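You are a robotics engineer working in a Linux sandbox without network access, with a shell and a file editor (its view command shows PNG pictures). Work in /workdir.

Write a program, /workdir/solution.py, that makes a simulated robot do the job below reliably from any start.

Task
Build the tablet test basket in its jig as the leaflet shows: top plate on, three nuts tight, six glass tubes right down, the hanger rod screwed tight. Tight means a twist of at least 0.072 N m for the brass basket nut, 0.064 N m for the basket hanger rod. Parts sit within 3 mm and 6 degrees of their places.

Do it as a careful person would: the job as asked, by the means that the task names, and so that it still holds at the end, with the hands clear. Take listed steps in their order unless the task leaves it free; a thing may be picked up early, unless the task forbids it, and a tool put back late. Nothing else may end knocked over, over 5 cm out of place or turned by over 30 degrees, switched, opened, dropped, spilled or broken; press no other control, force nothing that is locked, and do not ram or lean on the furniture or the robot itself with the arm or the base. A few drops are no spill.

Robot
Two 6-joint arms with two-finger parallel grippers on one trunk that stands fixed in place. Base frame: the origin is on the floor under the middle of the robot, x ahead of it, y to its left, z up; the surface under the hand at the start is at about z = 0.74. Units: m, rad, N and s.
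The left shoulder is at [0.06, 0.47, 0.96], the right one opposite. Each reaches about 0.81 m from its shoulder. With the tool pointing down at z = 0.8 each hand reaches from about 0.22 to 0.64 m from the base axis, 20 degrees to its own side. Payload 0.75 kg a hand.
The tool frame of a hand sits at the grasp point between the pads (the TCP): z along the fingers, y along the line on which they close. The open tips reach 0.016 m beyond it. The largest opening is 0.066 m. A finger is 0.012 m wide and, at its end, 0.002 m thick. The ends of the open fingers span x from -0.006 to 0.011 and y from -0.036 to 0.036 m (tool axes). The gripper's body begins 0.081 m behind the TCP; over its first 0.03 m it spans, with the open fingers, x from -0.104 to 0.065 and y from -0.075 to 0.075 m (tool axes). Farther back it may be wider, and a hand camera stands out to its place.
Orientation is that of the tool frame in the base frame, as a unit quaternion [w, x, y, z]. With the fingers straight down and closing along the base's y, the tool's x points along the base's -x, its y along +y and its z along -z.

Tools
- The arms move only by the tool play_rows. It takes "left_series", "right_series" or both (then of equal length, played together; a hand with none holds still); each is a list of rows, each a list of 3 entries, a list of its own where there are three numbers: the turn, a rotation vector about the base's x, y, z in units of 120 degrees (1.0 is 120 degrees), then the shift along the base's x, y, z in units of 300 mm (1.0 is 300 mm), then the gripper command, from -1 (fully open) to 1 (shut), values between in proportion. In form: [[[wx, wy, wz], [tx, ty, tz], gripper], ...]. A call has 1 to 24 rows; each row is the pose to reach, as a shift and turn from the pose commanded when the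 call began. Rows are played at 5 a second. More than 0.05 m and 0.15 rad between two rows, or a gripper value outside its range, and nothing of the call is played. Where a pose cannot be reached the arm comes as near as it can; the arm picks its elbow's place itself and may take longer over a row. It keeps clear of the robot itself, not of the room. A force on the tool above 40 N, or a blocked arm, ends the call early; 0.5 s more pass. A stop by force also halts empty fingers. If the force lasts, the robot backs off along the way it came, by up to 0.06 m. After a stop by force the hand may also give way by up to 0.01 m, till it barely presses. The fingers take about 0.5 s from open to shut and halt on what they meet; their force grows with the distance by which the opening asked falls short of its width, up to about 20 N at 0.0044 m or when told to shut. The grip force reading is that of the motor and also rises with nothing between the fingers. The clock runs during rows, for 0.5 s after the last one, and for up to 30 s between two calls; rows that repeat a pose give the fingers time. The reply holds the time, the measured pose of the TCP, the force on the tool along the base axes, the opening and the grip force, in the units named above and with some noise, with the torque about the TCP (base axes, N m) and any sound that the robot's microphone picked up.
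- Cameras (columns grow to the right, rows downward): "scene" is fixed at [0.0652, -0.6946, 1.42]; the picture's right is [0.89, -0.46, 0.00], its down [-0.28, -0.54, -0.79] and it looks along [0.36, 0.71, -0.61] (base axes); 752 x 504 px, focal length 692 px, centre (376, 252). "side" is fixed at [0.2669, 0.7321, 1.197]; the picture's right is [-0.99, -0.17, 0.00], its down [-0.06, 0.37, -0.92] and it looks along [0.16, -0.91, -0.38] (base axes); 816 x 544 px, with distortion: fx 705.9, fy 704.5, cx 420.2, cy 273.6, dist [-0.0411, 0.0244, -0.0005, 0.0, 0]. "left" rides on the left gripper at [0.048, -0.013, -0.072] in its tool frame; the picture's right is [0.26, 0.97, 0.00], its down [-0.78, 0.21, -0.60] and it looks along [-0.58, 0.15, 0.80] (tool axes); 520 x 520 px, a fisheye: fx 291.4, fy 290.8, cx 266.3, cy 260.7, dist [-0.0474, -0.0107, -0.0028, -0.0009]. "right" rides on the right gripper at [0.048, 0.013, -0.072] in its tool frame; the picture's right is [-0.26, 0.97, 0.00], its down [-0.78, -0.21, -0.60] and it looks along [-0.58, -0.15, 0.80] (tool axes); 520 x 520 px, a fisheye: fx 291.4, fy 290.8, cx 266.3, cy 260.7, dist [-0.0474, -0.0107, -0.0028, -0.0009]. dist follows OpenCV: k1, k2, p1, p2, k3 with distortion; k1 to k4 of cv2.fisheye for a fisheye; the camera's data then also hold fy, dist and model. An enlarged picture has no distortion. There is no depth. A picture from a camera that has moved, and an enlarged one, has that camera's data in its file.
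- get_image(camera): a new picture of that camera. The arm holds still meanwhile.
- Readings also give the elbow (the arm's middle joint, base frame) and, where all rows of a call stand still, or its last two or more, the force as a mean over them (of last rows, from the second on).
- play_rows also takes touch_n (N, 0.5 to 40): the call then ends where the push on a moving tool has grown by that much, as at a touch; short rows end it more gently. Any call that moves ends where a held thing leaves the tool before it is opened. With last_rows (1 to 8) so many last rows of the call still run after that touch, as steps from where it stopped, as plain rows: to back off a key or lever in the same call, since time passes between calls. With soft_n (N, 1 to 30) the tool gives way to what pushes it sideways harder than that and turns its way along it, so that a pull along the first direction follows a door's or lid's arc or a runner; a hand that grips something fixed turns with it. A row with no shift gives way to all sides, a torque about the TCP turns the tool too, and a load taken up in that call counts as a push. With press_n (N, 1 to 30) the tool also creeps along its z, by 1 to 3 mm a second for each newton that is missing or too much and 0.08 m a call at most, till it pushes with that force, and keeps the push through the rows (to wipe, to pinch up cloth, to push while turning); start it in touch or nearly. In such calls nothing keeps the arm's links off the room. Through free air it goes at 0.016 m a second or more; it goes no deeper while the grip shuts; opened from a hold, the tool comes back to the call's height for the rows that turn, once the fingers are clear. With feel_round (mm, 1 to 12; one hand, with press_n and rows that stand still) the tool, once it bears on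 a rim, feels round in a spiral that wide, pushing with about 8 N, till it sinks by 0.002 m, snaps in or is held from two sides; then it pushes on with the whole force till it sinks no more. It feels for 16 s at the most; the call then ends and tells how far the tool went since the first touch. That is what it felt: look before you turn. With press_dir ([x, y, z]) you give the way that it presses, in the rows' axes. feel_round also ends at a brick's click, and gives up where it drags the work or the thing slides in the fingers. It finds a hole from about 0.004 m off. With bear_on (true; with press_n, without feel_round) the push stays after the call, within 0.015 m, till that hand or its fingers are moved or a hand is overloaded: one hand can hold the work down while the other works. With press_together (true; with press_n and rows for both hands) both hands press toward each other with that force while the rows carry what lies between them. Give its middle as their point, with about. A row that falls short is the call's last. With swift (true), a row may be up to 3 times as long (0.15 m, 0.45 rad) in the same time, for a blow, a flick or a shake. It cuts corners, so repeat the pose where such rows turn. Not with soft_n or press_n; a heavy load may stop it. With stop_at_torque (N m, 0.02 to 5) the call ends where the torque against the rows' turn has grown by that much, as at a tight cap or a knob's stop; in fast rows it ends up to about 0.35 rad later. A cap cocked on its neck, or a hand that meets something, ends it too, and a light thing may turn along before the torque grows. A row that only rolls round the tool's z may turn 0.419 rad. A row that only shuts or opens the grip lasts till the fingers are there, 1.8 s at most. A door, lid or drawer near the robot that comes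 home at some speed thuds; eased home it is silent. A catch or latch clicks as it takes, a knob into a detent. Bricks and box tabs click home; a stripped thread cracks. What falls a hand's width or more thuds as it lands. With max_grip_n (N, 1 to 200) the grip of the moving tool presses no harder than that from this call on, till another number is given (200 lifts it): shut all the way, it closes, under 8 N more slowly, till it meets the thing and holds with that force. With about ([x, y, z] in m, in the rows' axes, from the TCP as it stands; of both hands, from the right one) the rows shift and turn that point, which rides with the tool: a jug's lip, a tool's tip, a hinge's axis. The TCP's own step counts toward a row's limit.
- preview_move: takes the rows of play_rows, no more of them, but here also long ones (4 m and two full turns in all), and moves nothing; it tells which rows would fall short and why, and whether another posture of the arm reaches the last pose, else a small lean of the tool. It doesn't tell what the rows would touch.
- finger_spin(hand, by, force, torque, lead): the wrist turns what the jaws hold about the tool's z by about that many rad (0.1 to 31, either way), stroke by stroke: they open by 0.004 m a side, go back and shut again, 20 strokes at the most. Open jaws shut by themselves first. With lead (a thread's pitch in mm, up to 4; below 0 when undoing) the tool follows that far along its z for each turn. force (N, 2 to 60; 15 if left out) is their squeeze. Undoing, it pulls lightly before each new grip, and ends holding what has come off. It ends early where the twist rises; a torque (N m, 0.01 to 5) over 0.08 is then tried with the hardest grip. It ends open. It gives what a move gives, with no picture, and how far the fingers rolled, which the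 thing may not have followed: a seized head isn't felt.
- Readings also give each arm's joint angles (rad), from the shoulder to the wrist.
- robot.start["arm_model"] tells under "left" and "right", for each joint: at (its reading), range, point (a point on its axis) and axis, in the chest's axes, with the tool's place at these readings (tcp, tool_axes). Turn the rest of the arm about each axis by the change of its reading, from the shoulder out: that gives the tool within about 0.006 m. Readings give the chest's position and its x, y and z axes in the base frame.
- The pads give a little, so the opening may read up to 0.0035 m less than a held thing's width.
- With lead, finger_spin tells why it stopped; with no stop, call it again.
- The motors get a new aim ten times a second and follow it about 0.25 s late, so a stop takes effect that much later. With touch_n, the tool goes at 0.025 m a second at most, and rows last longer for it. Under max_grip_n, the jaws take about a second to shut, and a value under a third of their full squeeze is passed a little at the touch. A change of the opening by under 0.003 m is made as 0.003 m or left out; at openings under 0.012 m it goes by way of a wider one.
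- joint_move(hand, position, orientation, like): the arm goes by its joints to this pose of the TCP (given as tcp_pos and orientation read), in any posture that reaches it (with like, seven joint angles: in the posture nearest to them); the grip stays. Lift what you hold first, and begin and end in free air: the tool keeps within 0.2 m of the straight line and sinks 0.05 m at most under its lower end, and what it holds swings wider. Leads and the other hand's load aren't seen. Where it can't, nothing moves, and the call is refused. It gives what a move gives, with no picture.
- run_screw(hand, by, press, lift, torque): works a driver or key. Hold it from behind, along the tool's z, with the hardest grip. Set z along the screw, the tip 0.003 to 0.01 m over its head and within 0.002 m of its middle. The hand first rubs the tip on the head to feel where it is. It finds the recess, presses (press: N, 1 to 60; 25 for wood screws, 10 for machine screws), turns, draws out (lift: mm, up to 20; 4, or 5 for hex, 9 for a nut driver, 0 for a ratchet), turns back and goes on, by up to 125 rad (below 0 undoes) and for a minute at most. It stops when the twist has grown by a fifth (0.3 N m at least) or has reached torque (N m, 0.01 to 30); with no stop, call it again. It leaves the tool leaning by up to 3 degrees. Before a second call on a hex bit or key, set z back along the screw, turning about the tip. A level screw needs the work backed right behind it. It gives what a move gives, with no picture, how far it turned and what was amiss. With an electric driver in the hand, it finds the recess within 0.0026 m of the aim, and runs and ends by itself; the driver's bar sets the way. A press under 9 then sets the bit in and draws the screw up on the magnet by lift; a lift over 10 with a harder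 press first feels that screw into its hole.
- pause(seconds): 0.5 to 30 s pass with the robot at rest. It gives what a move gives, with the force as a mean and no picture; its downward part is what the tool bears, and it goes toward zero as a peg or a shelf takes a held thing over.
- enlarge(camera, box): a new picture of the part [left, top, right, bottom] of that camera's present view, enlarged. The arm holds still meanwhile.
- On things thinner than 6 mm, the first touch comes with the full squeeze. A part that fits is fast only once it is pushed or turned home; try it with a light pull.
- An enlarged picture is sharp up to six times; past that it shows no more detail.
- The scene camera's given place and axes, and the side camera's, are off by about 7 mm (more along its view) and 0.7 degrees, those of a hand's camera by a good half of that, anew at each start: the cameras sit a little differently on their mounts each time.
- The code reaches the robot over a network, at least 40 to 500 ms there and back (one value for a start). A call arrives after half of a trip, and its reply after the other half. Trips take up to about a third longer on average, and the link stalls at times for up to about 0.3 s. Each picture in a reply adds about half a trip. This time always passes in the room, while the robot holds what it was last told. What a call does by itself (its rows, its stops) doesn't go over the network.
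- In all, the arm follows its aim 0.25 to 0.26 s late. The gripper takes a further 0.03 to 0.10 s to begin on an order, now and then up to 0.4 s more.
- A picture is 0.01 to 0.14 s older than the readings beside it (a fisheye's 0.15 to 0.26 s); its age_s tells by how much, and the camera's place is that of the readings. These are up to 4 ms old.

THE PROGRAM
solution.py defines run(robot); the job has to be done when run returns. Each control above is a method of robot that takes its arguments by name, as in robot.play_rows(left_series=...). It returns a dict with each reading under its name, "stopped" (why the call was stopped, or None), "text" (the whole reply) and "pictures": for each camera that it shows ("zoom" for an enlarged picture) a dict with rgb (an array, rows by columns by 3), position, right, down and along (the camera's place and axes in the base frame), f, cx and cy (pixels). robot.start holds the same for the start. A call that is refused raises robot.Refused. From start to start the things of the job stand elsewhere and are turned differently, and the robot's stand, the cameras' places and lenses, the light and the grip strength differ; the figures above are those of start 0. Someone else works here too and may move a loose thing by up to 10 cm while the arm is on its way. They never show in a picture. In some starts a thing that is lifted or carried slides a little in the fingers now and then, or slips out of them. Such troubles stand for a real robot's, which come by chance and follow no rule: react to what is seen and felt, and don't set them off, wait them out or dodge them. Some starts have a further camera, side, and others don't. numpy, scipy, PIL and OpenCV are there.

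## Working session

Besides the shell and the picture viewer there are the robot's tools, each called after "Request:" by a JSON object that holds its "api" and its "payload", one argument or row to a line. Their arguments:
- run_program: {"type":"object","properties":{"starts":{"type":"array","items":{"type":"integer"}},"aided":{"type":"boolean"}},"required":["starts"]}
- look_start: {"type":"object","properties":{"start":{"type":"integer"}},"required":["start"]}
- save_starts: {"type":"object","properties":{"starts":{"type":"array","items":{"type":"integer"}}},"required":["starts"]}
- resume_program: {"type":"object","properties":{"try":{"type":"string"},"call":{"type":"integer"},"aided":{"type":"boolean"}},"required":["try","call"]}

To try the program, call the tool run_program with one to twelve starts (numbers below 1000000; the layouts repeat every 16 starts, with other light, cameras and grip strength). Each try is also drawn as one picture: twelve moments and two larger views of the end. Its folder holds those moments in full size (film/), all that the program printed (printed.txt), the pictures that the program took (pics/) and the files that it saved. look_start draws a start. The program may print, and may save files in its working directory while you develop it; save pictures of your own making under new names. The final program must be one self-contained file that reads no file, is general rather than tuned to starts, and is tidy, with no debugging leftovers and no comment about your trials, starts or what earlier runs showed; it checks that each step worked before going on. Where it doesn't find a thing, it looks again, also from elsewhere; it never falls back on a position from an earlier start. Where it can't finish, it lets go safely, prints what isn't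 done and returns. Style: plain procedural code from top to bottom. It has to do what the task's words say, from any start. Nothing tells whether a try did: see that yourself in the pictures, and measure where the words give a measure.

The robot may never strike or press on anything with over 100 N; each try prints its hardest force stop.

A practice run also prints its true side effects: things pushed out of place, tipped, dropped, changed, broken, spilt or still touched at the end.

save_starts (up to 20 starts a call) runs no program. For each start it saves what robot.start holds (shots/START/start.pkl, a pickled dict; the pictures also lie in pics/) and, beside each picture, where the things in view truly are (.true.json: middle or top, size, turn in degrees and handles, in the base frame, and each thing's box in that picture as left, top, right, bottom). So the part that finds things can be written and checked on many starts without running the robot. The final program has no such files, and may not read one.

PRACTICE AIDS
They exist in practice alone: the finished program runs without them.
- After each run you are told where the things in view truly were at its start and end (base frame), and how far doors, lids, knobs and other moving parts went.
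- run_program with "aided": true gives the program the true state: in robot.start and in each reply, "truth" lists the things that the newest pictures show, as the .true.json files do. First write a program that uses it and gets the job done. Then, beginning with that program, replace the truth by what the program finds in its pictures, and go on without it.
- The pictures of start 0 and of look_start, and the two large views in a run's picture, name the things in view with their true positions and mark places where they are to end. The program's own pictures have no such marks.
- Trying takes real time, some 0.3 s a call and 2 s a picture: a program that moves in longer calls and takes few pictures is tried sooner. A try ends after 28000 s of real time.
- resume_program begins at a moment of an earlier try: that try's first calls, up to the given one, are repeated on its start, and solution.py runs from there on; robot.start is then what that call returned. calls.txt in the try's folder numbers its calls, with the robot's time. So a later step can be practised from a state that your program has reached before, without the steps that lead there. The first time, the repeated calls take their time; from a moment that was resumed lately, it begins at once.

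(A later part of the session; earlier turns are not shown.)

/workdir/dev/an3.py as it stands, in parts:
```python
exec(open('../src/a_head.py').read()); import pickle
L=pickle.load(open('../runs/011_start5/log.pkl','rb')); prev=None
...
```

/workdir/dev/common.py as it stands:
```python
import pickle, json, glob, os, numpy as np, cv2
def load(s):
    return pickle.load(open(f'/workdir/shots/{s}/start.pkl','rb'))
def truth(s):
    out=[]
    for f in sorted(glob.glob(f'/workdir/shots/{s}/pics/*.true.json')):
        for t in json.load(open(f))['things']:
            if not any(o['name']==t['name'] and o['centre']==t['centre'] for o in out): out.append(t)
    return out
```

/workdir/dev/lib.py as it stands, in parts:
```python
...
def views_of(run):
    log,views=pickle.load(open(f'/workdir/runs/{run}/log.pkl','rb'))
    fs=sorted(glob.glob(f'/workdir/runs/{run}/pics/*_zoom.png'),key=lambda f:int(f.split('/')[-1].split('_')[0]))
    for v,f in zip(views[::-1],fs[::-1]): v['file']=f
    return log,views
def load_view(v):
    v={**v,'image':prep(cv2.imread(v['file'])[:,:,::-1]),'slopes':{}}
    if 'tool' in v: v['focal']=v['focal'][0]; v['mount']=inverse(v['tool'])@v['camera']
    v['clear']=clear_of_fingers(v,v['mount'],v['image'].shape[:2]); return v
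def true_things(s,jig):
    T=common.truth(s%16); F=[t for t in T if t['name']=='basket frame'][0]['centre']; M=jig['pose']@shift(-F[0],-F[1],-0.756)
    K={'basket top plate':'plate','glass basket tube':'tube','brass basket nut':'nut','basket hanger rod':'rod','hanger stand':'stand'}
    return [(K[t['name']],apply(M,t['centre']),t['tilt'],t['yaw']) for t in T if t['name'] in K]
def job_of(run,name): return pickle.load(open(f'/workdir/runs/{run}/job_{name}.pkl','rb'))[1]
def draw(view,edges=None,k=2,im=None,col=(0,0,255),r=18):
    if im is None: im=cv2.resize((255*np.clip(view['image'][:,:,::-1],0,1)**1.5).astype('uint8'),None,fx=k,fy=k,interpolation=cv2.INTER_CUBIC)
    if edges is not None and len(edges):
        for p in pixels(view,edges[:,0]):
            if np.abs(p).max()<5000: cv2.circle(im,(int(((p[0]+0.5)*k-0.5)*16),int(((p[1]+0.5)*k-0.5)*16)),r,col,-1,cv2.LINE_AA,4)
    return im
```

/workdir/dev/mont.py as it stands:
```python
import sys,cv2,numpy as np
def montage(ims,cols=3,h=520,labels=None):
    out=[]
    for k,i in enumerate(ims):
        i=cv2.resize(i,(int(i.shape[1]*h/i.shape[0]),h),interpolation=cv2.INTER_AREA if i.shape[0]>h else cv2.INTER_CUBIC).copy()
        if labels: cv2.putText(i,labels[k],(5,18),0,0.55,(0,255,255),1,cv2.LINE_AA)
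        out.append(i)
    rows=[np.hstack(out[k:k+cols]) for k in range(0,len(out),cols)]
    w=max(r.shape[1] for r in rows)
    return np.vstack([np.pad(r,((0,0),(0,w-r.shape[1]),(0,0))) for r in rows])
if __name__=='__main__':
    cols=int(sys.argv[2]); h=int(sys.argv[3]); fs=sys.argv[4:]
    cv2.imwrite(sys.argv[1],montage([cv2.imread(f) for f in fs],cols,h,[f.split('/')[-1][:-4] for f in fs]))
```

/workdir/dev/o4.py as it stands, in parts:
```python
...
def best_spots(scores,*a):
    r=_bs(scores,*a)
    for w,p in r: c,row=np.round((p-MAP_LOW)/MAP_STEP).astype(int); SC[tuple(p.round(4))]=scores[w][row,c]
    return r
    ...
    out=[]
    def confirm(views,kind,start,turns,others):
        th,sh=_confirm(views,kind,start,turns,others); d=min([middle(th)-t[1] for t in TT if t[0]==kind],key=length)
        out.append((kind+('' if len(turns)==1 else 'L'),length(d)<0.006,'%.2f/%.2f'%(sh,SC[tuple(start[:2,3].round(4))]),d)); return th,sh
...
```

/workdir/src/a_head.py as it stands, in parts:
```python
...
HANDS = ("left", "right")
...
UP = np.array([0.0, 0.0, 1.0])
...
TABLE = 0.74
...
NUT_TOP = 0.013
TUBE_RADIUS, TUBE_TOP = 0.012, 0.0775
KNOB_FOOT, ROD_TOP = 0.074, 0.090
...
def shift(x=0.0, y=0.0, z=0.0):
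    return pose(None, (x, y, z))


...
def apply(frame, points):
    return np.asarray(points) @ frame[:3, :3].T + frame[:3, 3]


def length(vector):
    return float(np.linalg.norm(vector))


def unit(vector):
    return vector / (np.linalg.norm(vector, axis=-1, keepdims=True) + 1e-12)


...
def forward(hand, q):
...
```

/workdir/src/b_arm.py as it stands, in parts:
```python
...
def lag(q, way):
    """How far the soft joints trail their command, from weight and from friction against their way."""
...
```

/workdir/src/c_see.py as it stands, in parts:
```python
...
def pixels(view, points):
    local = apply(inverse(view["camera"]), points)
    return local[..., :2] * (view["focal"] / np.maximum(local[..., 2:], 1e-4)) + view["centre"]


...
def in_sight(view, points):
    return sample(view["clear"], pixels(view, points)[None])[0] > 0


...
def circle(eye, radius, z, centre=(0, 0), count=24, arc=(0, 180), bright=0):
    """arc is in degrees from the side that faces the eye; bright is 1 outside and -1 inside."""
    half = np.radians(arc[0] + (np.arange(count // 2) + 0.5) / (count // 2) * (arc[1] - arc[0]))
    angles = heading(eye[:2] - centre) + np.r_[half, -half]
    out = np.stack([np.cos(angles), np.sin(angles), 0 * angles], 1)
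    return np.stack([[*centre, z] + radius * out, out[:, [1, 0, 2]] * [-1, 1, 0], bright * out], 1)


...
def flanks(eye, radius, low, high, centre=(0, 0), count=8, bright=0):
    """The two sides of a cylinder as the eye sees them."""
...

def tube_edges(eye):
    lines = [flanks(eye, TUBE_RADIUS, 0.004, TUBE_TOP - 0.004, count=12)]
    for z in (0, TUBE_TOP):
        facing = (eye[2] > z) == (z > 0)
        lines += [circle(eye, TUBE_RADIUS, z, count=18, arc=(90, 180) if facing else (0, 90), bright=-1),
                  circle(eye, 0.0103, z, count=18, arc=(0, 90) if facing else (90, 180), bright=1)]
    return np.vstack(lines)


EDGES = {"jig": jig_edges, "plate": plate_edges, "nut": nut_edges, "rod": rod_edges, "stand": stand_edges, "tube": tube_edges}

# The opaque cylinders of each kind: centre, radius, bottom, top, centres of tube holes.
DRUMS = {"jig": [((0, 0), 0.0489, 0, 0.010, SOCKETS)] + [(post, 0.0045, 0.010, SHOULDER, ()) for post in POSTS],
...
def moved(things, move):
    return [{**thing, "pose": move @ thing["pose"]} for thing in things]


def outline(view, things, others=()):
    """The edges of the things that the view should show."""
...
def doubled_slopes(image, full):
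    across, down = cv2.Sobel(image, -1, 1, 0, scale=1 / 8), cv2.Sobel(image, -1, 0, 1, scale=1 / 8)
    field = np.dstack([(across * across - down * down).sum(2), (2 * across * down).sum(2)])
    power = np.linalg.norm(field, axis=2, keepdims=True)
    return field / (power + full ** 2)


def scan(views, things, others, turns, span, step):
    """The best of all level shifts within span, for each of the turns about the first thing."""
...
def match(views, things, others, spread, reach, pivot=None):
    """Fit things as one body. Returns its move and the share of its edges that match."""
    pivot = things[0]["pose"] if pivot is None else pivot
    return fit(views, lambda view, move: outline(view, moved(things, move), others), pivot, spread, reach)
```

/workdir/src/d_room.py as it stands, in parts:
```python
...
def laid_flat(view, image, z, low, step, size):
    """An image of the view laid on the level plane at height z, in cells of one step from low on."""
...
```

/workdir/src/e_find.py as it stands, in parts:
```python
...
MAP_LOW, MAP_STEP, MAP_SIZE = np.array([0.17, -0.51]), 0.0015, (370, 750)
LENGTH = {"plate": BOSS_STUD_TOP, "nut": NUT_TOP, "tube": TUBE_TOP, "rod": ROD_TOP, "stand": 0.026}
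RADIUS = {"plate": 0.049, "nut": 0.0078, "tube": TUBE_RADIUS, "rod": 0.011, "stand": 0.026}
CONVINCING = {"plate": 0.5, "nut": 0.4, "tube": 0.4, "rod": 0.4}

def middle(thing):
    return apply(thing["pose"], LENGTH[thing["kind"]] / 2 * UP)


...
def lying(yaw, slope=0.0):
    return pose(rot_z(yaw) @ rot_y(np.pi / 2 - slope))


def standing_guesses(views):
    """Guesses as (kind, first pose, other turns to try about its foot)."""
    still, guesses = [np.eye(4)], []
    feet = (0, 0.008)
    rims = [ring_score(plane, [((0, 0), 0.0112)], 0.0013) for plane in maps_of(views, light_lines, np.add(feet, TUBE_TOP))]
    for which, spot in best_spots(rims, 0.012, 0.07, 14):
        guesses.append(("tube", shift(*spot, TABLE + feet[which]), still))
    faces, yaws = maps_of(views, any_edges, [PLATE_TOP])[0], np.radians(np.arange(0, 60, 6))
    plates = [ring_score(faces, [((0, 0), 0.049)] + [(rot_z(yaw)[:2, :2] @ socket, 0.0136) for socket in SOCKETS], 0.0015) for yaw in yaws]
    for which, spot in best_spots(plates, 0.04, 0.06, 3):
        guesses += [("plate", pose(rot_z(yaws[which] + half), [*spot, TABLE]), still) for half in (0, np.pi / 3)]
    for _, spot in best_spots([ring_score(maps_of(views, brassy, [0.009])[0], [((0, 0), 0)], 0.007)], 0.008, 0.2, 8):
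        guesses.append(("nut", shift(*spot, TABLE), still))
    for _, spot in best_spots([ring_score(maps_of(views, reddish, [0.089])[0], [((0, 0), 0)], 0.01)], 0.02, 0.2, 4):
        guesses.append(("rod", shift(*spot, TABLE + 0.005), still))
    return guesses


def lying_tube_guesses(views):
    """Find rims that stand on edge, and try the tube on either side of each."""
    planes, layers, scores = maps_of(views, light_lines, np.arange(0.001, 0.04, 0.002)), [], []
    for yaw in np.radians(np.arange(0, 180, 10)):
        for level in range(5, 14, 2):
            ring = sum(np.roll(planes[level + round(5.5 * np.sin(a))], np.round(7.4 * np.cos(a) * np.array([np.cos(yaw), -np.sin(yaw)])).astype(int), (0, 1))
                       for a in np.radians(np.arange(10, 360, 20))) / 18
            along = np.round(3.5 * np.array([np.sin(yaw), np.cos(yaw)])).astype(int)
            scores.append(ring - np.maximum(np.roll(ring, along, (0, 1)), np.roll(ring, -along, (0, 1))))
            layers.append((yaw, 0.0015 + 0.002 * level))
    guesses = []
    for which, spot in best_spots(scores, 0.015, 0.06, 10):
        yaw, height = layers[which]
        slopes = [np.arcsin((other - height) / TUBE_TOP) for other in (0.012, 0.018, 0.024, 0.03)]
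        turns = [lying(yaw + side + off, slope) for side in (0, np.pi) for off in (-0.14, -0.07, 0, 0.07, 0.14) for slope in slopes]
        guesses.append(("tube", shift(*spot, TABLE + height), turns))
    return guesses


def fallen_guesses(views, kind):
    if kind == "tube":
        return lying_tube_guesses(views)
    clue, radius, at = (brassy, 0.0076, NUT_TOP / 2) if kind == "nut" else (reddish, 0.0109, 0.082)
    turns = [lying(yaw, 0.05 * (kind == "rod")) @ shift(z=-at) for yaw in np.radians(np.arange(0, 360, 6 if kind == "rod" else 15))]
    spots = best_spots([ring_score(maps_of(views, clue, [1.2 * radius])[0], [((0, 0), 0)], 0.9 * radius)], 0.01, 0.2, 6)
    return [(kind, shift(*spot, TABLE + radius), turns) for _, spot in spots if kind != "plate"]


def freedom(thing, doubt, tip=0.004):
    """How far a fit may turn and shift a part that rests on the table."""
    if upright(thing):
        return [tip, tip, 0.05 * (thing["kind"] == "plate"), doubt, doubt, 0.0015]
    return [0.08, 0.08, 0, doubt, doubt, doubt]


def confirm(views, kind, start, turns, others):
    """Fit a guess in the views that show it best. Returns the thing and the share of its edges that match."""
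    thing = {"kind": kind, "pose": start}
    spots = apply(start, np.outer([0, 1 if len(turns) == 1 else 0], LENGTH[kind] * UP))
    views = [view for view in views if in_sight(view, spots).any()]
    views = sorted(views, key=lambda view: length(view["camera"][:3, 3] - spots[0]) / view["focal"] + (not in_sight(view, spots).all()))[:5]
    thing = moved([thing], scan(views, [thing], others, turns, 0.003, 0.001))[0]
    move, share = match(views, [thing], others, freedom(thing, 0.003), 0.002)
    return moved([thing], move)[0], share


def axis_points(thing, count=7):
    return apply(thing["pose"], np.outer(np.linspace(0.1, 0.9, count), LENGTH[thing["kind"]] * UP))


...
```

```bash
cd /workdir/dev; cat > o5.py <<'E'
exec(open('lib.py').read())
ims=[]
for run in sys.argv[1:]:
    log,views=views_of(run); job=job_of(run,'survey'); s=int(run.split('start')[1]); TT=true_things(s,job['jig'])
    vs=[load_view(v) for i,v in enumerate([v for v in views if v['tag']=='survey']) if i%4 or not run.startswith('012')]
    t=[t for t in TT if t[0]=='tube' and t[2]>10][0]; print(run,t[1]*1e3,t[2:])
    res=[]
    for g in lying_tube_guesses(vs):
        th,sh=confirm(vs,*g,[job['jig']]); res.append((sh,th)); print('  ',g[1][:3,3]*1e3,round(sh,2),middle(th)*1e3,th['pose'][:3,2])
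    best=sorted([v for v in vs if in_sight(v,t[1][None]).all()],key=lambda v:length(v['camera'][:3,3]-t[1])/v['focal'])[:3]
    for v in best:
        im=None
        for (sh,th),col in zip(sorted(res,key=lambda r:-r[0])[:3],((0,0,255),(255,0,0),(0,255,255))): im=draw(v,outline(v,[th],[job['jig']]),k=3,im=im,col=col)
        c=(pixels(v,t[1])*3).astype(int).clip(330,1560-330); ims.append(im[c[1]-330:c[1]+330,c[0]-330:c[0]+330])
cv2.imwrite('m.png',montage(ims,3,600))
E
python3 o5.py 012_start{1,9}
```

```text
012_start1 [400.29  47.   761.  ] (76, 162.0)
   [257.  589.5 763.5] 0.09 [222.26 598.48 756.44] [-0.97  0.19 -0.14]
   [371.  603.  755.5] 0.16 [336.   611.79 750.05] [-0.97  0.22 -0.1 ]
   [ 597.5 -262.5  767.5] 0.08 [ 607.89 -305.46  769.04] [ 0.22 -0.97  0.02]
   [294.5 601.5 763.5] 0.11 [334.33 604.4  765.6 ] [ 1.   -0.03  0.08]
   [651.5  64.5 759.5] 0.11 [657.02 107.27 761.15] [0.07 1.   0.04]
   [390.5 136.5 763.5] 0.24 [427.29 131.89 768.15] [1.   0.   0.06]
   [ 666.5 -249.   767.5] 0.17 [ 662.85 -213.41  767.79] [-0.19  0.98 -0.  ]
   [464.  196.5 751.5] 0.16 [471.88 158.95 761.32] [ 0.11 -0.97  0.23]
   [ 257.  -460.5  767.5] 0.14 [ 218.77 -463.54  766.24] [-1.   -0.09 -0.03]
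   [330.5 603.  751.5] 0.15 [295.3  601.23 761.15] [-0.96 -0.15  0.24]
012_start9 [ 491.32 -113.21  757.  ] (82, 87.0)
   [491.  -75.  755.5] 0.54 [ 491.14 -113.04  757.52] [-0.   -0.99  0.11]
   [347.  571.5 755.5] 0.31 [380.12 570.48 763.45] [ 0.97 -0.11  0.21]
   [251.  457.5 763.5] 0.43 [214.72 460.36 760.06] [-1.   0.  -0.1]
   [252.5 481.5 755.5] 0.45 [215.72 481.49 751.27] [-0.99  0.01 -0.1 ]
   [251.  577.5 767.5] 0.2 [213.02 577.47 766.75] [-1.    0.08 -0.01]
   [312.5 489.  755.5] 0.13 [353.74 480.55 762.28] [ 0.97 -0.21  0.15]
   [387.5 510.  755.5] 0.13 [348.22 523.58 754.58] [-0.96  0.27 -0.  ]
   [425.  490.5 755.5] 0.09 [390.03 502.   754.46] [-0.96  0.27 -0.06]
   [488.   87.  759.5] 0.21 [495.11  52.72 762.89] [ 0.11 -0.99  0.03]
   [510.5 588.  759.5] 0.13 [472.03 588.35 756.41] [-1.   -0.02 -0.08]
```

View /workdir/dev/m.png

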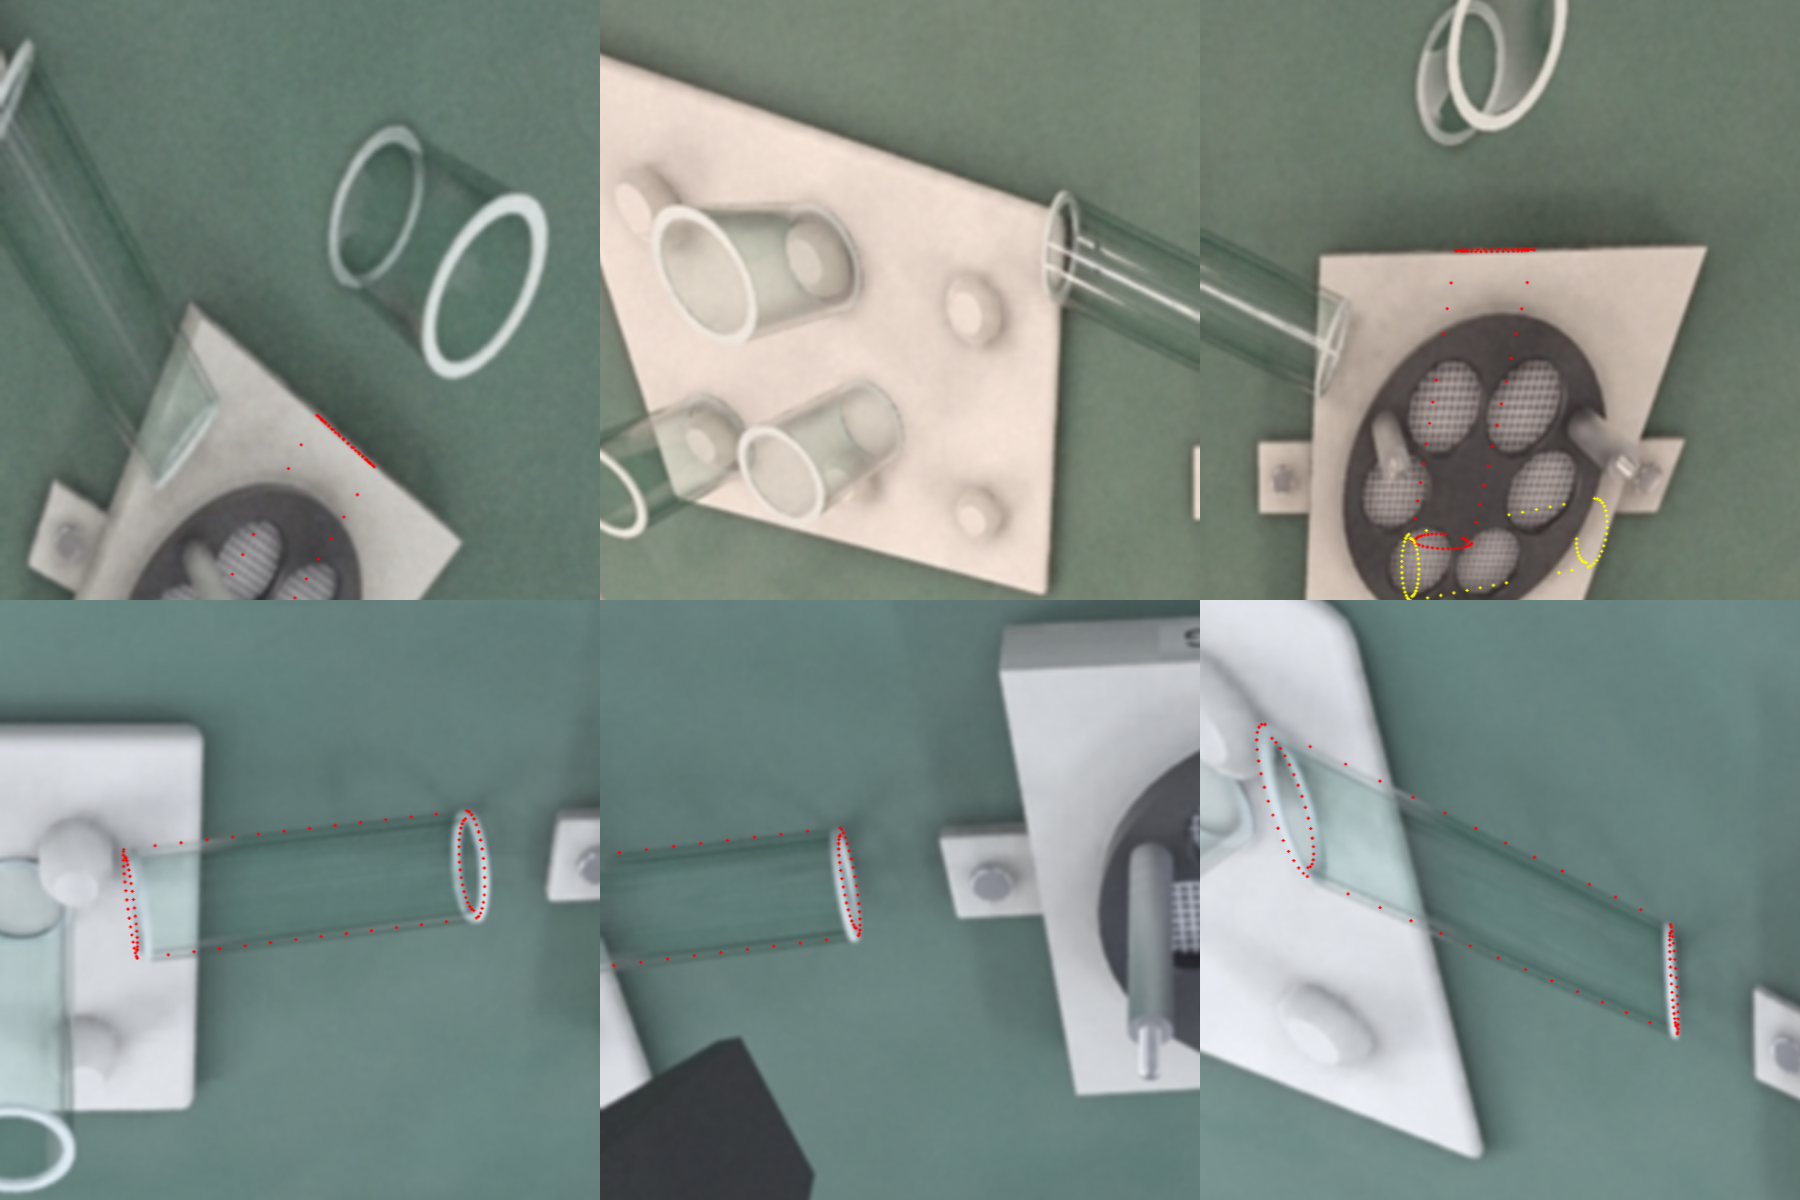

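```bash
cd /workdir/src; python3 - <<'E'
s=open('c_see.py').read()
a=s.index('def tube_edges'); b=s.index('EDGES = {')
s=s[:a]+'''def tube_edges(eye):
    """Both faces of the wall, and both borders of the two white rims."""
    lines = [flanks(eye, radius, 0.004, TUBE_TOP - 0.004, count=12) for radius in (TUBE_RADIUS, TUBE_RADIUS - 2 * RIM)]
    for z in (RIM, TUBE_TOP - RIM):
        places, tangents, out = np.moveaxis(circle(eye, TUBE_RADIUS - RIM, z, bright=1), 1, 0)
        across = unit(np.cross(tangents, eye - places))
        half = RIM * (abs((across * out).sum(1)) + abs(across[:, 2]))[:, None]
        lines += [np.stack([places + side * half * across, tangents, -side * across], 1) for side in (1, -1)]
    return np.vstack(lines)


'''+s[b:]
open('c_see.py','w').write(s)
s=open('a_head.py').read()
s=s.replace("TUBE_RADIUS, TUBE_TOP = 0.012, 0.0775","TUBE_RADIUS, TUBE_TOP, RIM = 0.012, 0.0775, 0.0008")
open('a_head.py','w').write(s)
s=open('e_find.py').read()
a=s.index('def lying_tube_guesses'); b=s.index('def fallen_guesses')
s=s[:a]+'''def lying_tube_guesses(views):
    """Find pairs of long lines a tube's width apart."""
    sums, fine = np.zeros((*MAP_SIZE[::-1], 3), np.float32), (2 * MAP_SIZE[0], 2 * MAP_SIZE[1])
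    for view in views:
        flat = laid_flat(view, np.dstack([view["image"], view["clear"]]), TABLE + 0.015, MAP_LOW, MAP_STEP / 2, fine)
        clear = cv2.erode(flat[..., 3], np.ones((5, 5)))[..., None]
        sums += cv2.resize(np.dstack([doubled_slopes(flat[..., :3], 0.006) * clear, clear]), MAP_SIZE, interpolation=cv2.INTER_AREA)
    field = sums[..., :2] / (sums[..., 2:] + 1)
    x, y = np.meshgrid(*[np.arange(-28, 29) * MAP_STEP] * 2)
    yaws, scores = np.radians(np.arange(0, 180, 7.5)), []
    for yaw in yaws:
        along, across = x * np.cos(yaw) + y * np.sin(yaw), y * np.cos(yaw) - x * np.sin(yaw)
        lines = field @ np.float32([-np.cos(2 * yaw), -np.sin(2 * yaw)])
        bands = [(abs(along) < 0.033) & (abs(across - off) < 0.004) for off in (-0.012, 0.012, -0.025, 0.025)]
        left, right, *beside = [cv2.filter2D(lines, -1, band / band.sum()) for band in bands]
        scores.append(np.minimum(left, right) - np.clip(beside, 0, 1).mean(0))
    rests = [(0.012, 0.012), (0.012, 0.021), (0.021, 0.012), (0.012, 0.03), (0.03, 0.012), (0.02, 0.02)]
    return [("tube", shift(*spot, TABLE), 0.012,
             [shift(z=(a + b) / 2) @ lying(yaws[which] + off, np.arcsin((b - a) / TUBE_TOP)) @ shift(z=-TUBE_TOP / 2)
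              for a, b in rests for off in (-0.1, 0, 0.1)]) for which, spot in best_spots(scores, 0.025, 0.06, 8)]


'''+s[b:]
s=s.replace('CONVINCING = {"plate": 0.5, "nut": 0.4, "tube": 0.4, "rod": 0.4}','CONVINCING = {"plate": 0.4, "nut": 0.32, "tube": 0.28, "rod": 0.33}')
s=s.replace('), still))','), 0.003, still))').replace('[*spot, TABLE]), still)','[*spot, TABLE]), 0.003, still)').replace('TABLE + radius), turns)','TABLE + radius), 0.004, turns)')
s=s.replace('(kind, first pose, other turns to try about its foot)','(kind, pose, doubt about its place, turns to try from that pose)')
s=s.replace('def confirm(views, kind, start, turns, others):','def confirm(views, kind, start, doubt, turns, others):')
s=s.replace('''    spots = apply(start, np.outer([0, 1 if len(turns) == 1 else 0], LENGTH[kind] * UP))
''','''    spots = axis_points({"kind": kind, "pose": start @ turns[0]})
''').replace('scan(views, [thing], others, turns, 0.003, 0.001)','scan(views, [thing], others, turns, doubt, 0.001 + doubt / 24)')
s=s.replace('spots[0]) / view["focal"] + (not in_sight(view, spots).all()))','spots[3]) / view["focal"] / in_sight(view, spots).mean() ** 2)')
open('e_find.py','w').write(s)
E
cd ../dev; sed -i 's/def confirm(views,kind,start,turns,others)/def confirm(views,kind,start,doubt,turns,others)/; s/_confirm(views,kind,start,turns,others)/_confirm(views,kind,start,doubt,turns,others)/' o4.py; python3 o4.py 012_start{0,1,6,9,10,13} | grep -v -e nut -e rod -e plate
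```

```text
012_start0 12.2s 11 max err [1.18 0.89 0.91]
    tube true 0.64/0.51 0.59/0.50 0.64/0.46 0.56/0.45 0.48/0.37 false 0.15/0.17 0.20/0.16 0.07/0.13 0.08/0.10 0.06/0.10
    tubeL true 0.53/0.52 false 0.17/0.45 0.19/0.36 0.12/0.34 0.11/0.33 0.12/0.31
012_start1 12.1s 11 max err [1.15 0.75 0.98]
    tube true 0.68/0.51 0.58/0.48 0.42/0.45 0.43/0.39 0.48/0.31 false 0.18/0.17 0.19/0.15 0.11/0.12 0.08/0.10 0.15/0.09
    tubeL true 0.46/0.28 false 0.18/0.37 0.13/0.36 0.13/0.33 0.14/0.31 0.20/0.30
012_start6 4.6s 11 max err [1.2  1.6  1.04]
    tube true 0.62/0.43 0.63/0.41 0.54/0.41 0.73/0.41 0.62/0.34 0.45/0.25 false 0.17/0.16 0.17/0.15 0.12/0.08 0.13/0.08 0.14/0.08
012_start9 12.3s 10 max err [1.58 1.31 1.65]
    tube true 0.60/0.44 0.52/0.44 0.51/0.35 0.45/0.27 0.48/0.24 false 0.19/0.17 0.16/0.17 0.07/0.10 0.07/0.09 0.13/0.09
    tubeL true 0.26/0.31 false 0.22/0.41 0.17/0.41 0.11/0.39 0.13/0.37 0.12/0.37
012_start10 11.8s 11 max err [0.97 0.86 0.91]
    tube true 0.65/0.54 0.68/0.44 0.46/0.40 0.43/0.39 0.43/0.27 false 0.14/0.14 0.15/0.13 0.12/0.11 0.06/0.09 0.06/0.09
    tubeL true 0.52/0.28 false 0.12/0.44 0.17/0.40 0.12/0.37 0.10/0.34 0.14/0.31
012_start13 5.3s 11 max err [1.38 0.94 1.09]
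    tube true 0.67/0.49 0.58/0.47 0.41/0.42 0.47/0.38 0.40/0.36 0.62/0.32 false 0.13/0.13 0.16/0.13 0.04/0.12 0.09/0.11 0.05/0.09
```

```bash
cd /workdir/dev; cat > o6.py <<'E'
exec(open('lib.py').read())
for run in sys.argv[1:]:
    log,views=views_of(run); job=job_of(run,'survey'); s=int(run.split('start')[1]); TT=true_things(s,job['jig'])
    vs=[load_view(v) for i,v in enumerate([v for v in views if v['tag']=='survey']) if i%4 or not run.startswith('012')]
    t=[t for t in TT if t[0]=='tube' and t[2]>10][0]; print(run,t[1]*1e3,t[2:])
    for i,(kind,start,doubt,turns) in enumerate(lying_tube_guesses(vs)):
        if length(start[:2,3]-t[1][:2])>0.03: print('   other',start[:2,3]*1e3); continue
        print(i,start[:3,3]*1e3); thing={'kind':kind,'pose':start}; spots=axis_points({'kind':kind,'pose':start@turns[0]})
        V=[v for v in vs if in_sight(v,spots).any()]; V=sorted(V,key=lambda view: length(view["camera"][:3, 3] - spots[3]) / view["focal"] / in_sight(view, spots).mean() ** 2)[:5]
        print([round(v['focal']) for v in V])
        for step in(0.001,0.0015,0.002):
            th=moved([thing],scan(V,[thing],[job['jig']],turns,0.015,step))[0]; print('  ',step,middle(th)*1e3,th['pose'][:3,2])
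            for reach in(0.003,0.002):
                m,sh=match(V,[th],[job['jig']],freedom(th,0.003),reach); th=moved([th],m)[0]; print('      ',round(sh,2),middle(th)*1e3,th['pose'][:3,2])
E
python3 o6.py 012_start{9,1}
```

```text
012_start9 [ 491.32 -113.21  757.  ] (82, 87.0)
   other [431.  48.]
   other [431.  18.]
   other [ 449.  -193.5]
   other [648.5   1.5]
   other [ 651.5 -115.5]
   other [647.  151.5]
6 [494.  -97.5 740. ]
[680, 680, 240, 234, 240]
   0.001 [ 492.  -112.5  756.5] [ 0.    0.99 -0.12]
       0.49 [ 490.75 -112.6   759.53] [ 0.01  0.99 -0.13]
       0.49 [ 490.67 -112.58  759.65] [ 0.01  0.99 -0.13]
   0.0015 [ 491.  -112.5  756.5] [ 0.    0.99 -0.12]
       0.51 [ 490.68 -112.84  758.29] [ 0.01  0.99 -0.12]
       0.5 [ 490.28 -112.72  758.82] [ 0.02  0.99 -0.12]
   0.002 [ 492.  -113.5  756.5] [ 0.    0.99 -0.12]
       0.48 [ 491.2  -113.08  757.54] [ 0.01  0.99 -0.12]
       0.5 [ 490.47 -112.77  758.6 ] [ 0.01  0.99 -0.12]
   other [413.  508.5]
012_start1 [400.29  47.   761.  ] (76, 162.0)
   other [363.5 613.5]
   other [594.5 -73.5]
   other [618.5 195. ]
   other [254.  613.5]
   other [390.5 115.5]
   other [363.5 -64.5]
6 [399.5  46.5 740. ]
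[234, 240, 234, 234, 240]
   0.001 [399.5  47.5 761. ] [0.28 0.93 0.23]
       0.47 [399.72  47.05 760.71] [0.29 0.92 0.25]
       0.46 [399.71  47.05 760.7 ] [0.29 0.92 0.25]
   0.0015 [399.5  48.  761. ] [0.28 0.93 0.23]
       0.46 [399.7   47.05 760.68] [0.29 0.93 0.25]
       0.46 [399.72  47.05 760.69] [0.29 0.92 0.25]
   0.002 [399.5  48.5 761. ] [0.28 0.93 0.23]
       0.47 [399.64  47.1  760.64] [0.29 0.93 0.25]
       0.46 [399.72  47.04 760.7 ] [0.29 0.92 0.25]
   other [389. 159.]
```

```bash
cd /workdir/dev; sed -i 's/("tube", shift(\*spot, TABLE), 0.012,/("tube", shift(*spot, TABLE), 0.021,/; s/best_spots(scores, 0.025, 0.06, 8)/best_spots(scores, 0.025, 0.1, 14)/; s|0.001 + doubt / 24|0.001 + doubt / 28|' ../src/e_find.py; cat > o7.py <<'E'
exec(open('lib.py').read())
rows=[]
for run in sys.argv[1:]:
    log,views=views_of(run)
    for h in HANDS:
        L=[l[3] for l in log if l[1]=='follow' and l[2]==h]
        E=np.array([(q-c-lag(q,w))*1e3 for g,q,c,w,n,held in L]); W=np.array([l[3] for l in L])
        P=np.array([(forward(h,q)[:3,3]-forward(h,g)[:3,3])*1e3 for g,q,c,w,n,held in L])
        print(run[-3:],h[0],'+',np.array([np.median(E[W[:,j]>0,j]) for j in range(6)]).round(1),'-',np.array([np.median(E[W[:,j]<0,j]) for j in range(6)]).round(1),'sd',E.std(0).round(1),'pos',P.mean(0).round(1),P.std(0).round(1))
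E
python3 o7.py 012_start{0,1,6,9,10,13}
```

```text
rt0 l + [ 1.3 -2.3  1.3  2.1 -6.4  1.5] - [-1.1 -0.2 -2.3  0.5 -2.8 -1.2] sd [1.9 3.3 4.2 6.3 3.1 5.3] pos [ 1.  -0.5  0.7] [0.7 0.7 1.5]
rt0 r + [ 2.6  1.6  1.8  0.4 -1.7  4.7] - [-0.7 -2.4 -4.3 -1.6 -2.2 -2. ] sd [3.1 3.7 6.4 3.2 5.4 5.2] pos [0.4 0.9 1. ] [1.1 1.3 1.2]
rt1 l + [ 1.9 -1.  -0.9  2.5 -0.3  1.5] - [-1.4 -1.  -5.  -2.5 -1.6 -0.8] sd [2.3 2.1 3.3 4.5 4.4 4.7] pos [ 0.6 -0.5  1.1] [0.5 0.7 1.1]
rt1 r + [ 0.8 -2.   4.6 -0.3  0.2  0.8] - [ 0.9 -2.   1.  -2.  -5.3  1.7] sd [1.2 4.  6.4 2.6 5.2 2.7] pos [ 0.2  0.2 -0. ] [0.5 0.8 2.5]
rt6 l + [-2.  -3.   0.   1.1 -5.5  1.4] - [ 0.6  4.7 -0.9  1.1 -3.6 -1.7] sd [2.4 3.9 3.1 7.2 3.7 7.4] pos [ 0.8 -0.8  0.9] [0.6 0.6 1.4]
rt6 r + [ 0.5  0.4  2.8 -1.3 -9.4  1. ] - [ 0.   0.1 -2.  -2.5 -6.4 -0.4] sd [2.6 2.4 5.3 3.1 5.7 3.6] pos [0.7 0.9 0.3] [0.9 0.8 1.4]
rt9 l + [ 0.3 -0.8 -0.5  2.2 -2.6  1. ] - [ 0.4  0.1 -4.4 -2.7 -3.9 -0.7] sd [1.2 3.6 7.6 4.7 4.6 3.3] pos [ 0.9 -0.8  1. ] [0.6 0.8 1.2]
rt9 r + [ 0.1  2.8 -3.2  1.2  0.3  3.5] - [-0.7  1.2 -7.8 -1.  -2.2  1.7] sd [1.3 2.9 4.3 2.8 3.9 3.2] pos [0.8 1.1 0.5] [0.6 0.7 0.8]
t10 l + [-1.  -2.6  0.6  0.5 -6.5  3.4] - [ 1.1  2.2  1.7 -3.3 -2.9 -0.1] sd [3.8 5.1 5.8 4.1 5.1 6.1] pos [ 0.7 -0.5  0.6] [0.8 1.1 1.3]
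t10 r + [ 2.2  1.1 -9.3  1.8  2.2  3.5] - [ 0.8  7.9 -8.8 -2.2  0.  -1.1] sd [ 3.1  6.5 11.   4.3  6.2  4.6] pos [1.  1.6 0.8] [1.  1.4 1.6]
t13 l + [ 2.7 -0.7  1.9  4.6 -9.5  5.3] - [-2.2 -2.8  2.1 -3.4 -6.8 -3.5] sd [2.5 4.1 5.7 4.6 2.7 5.2] pos [ 1.1 -0.6  0.6] [0.8 1.1 1.6]
t13 r + [ 1.2 -0.3 -2.7  2.4 -4.5  2.3] - [-0.4  1.4 -3.8 -3.5 -2.7  0.3] sd [1.9 4.9 7.8 5.3 7.  4.2] pos [0.7 0.9 0.6] [0.9 1.1 1.3]
```

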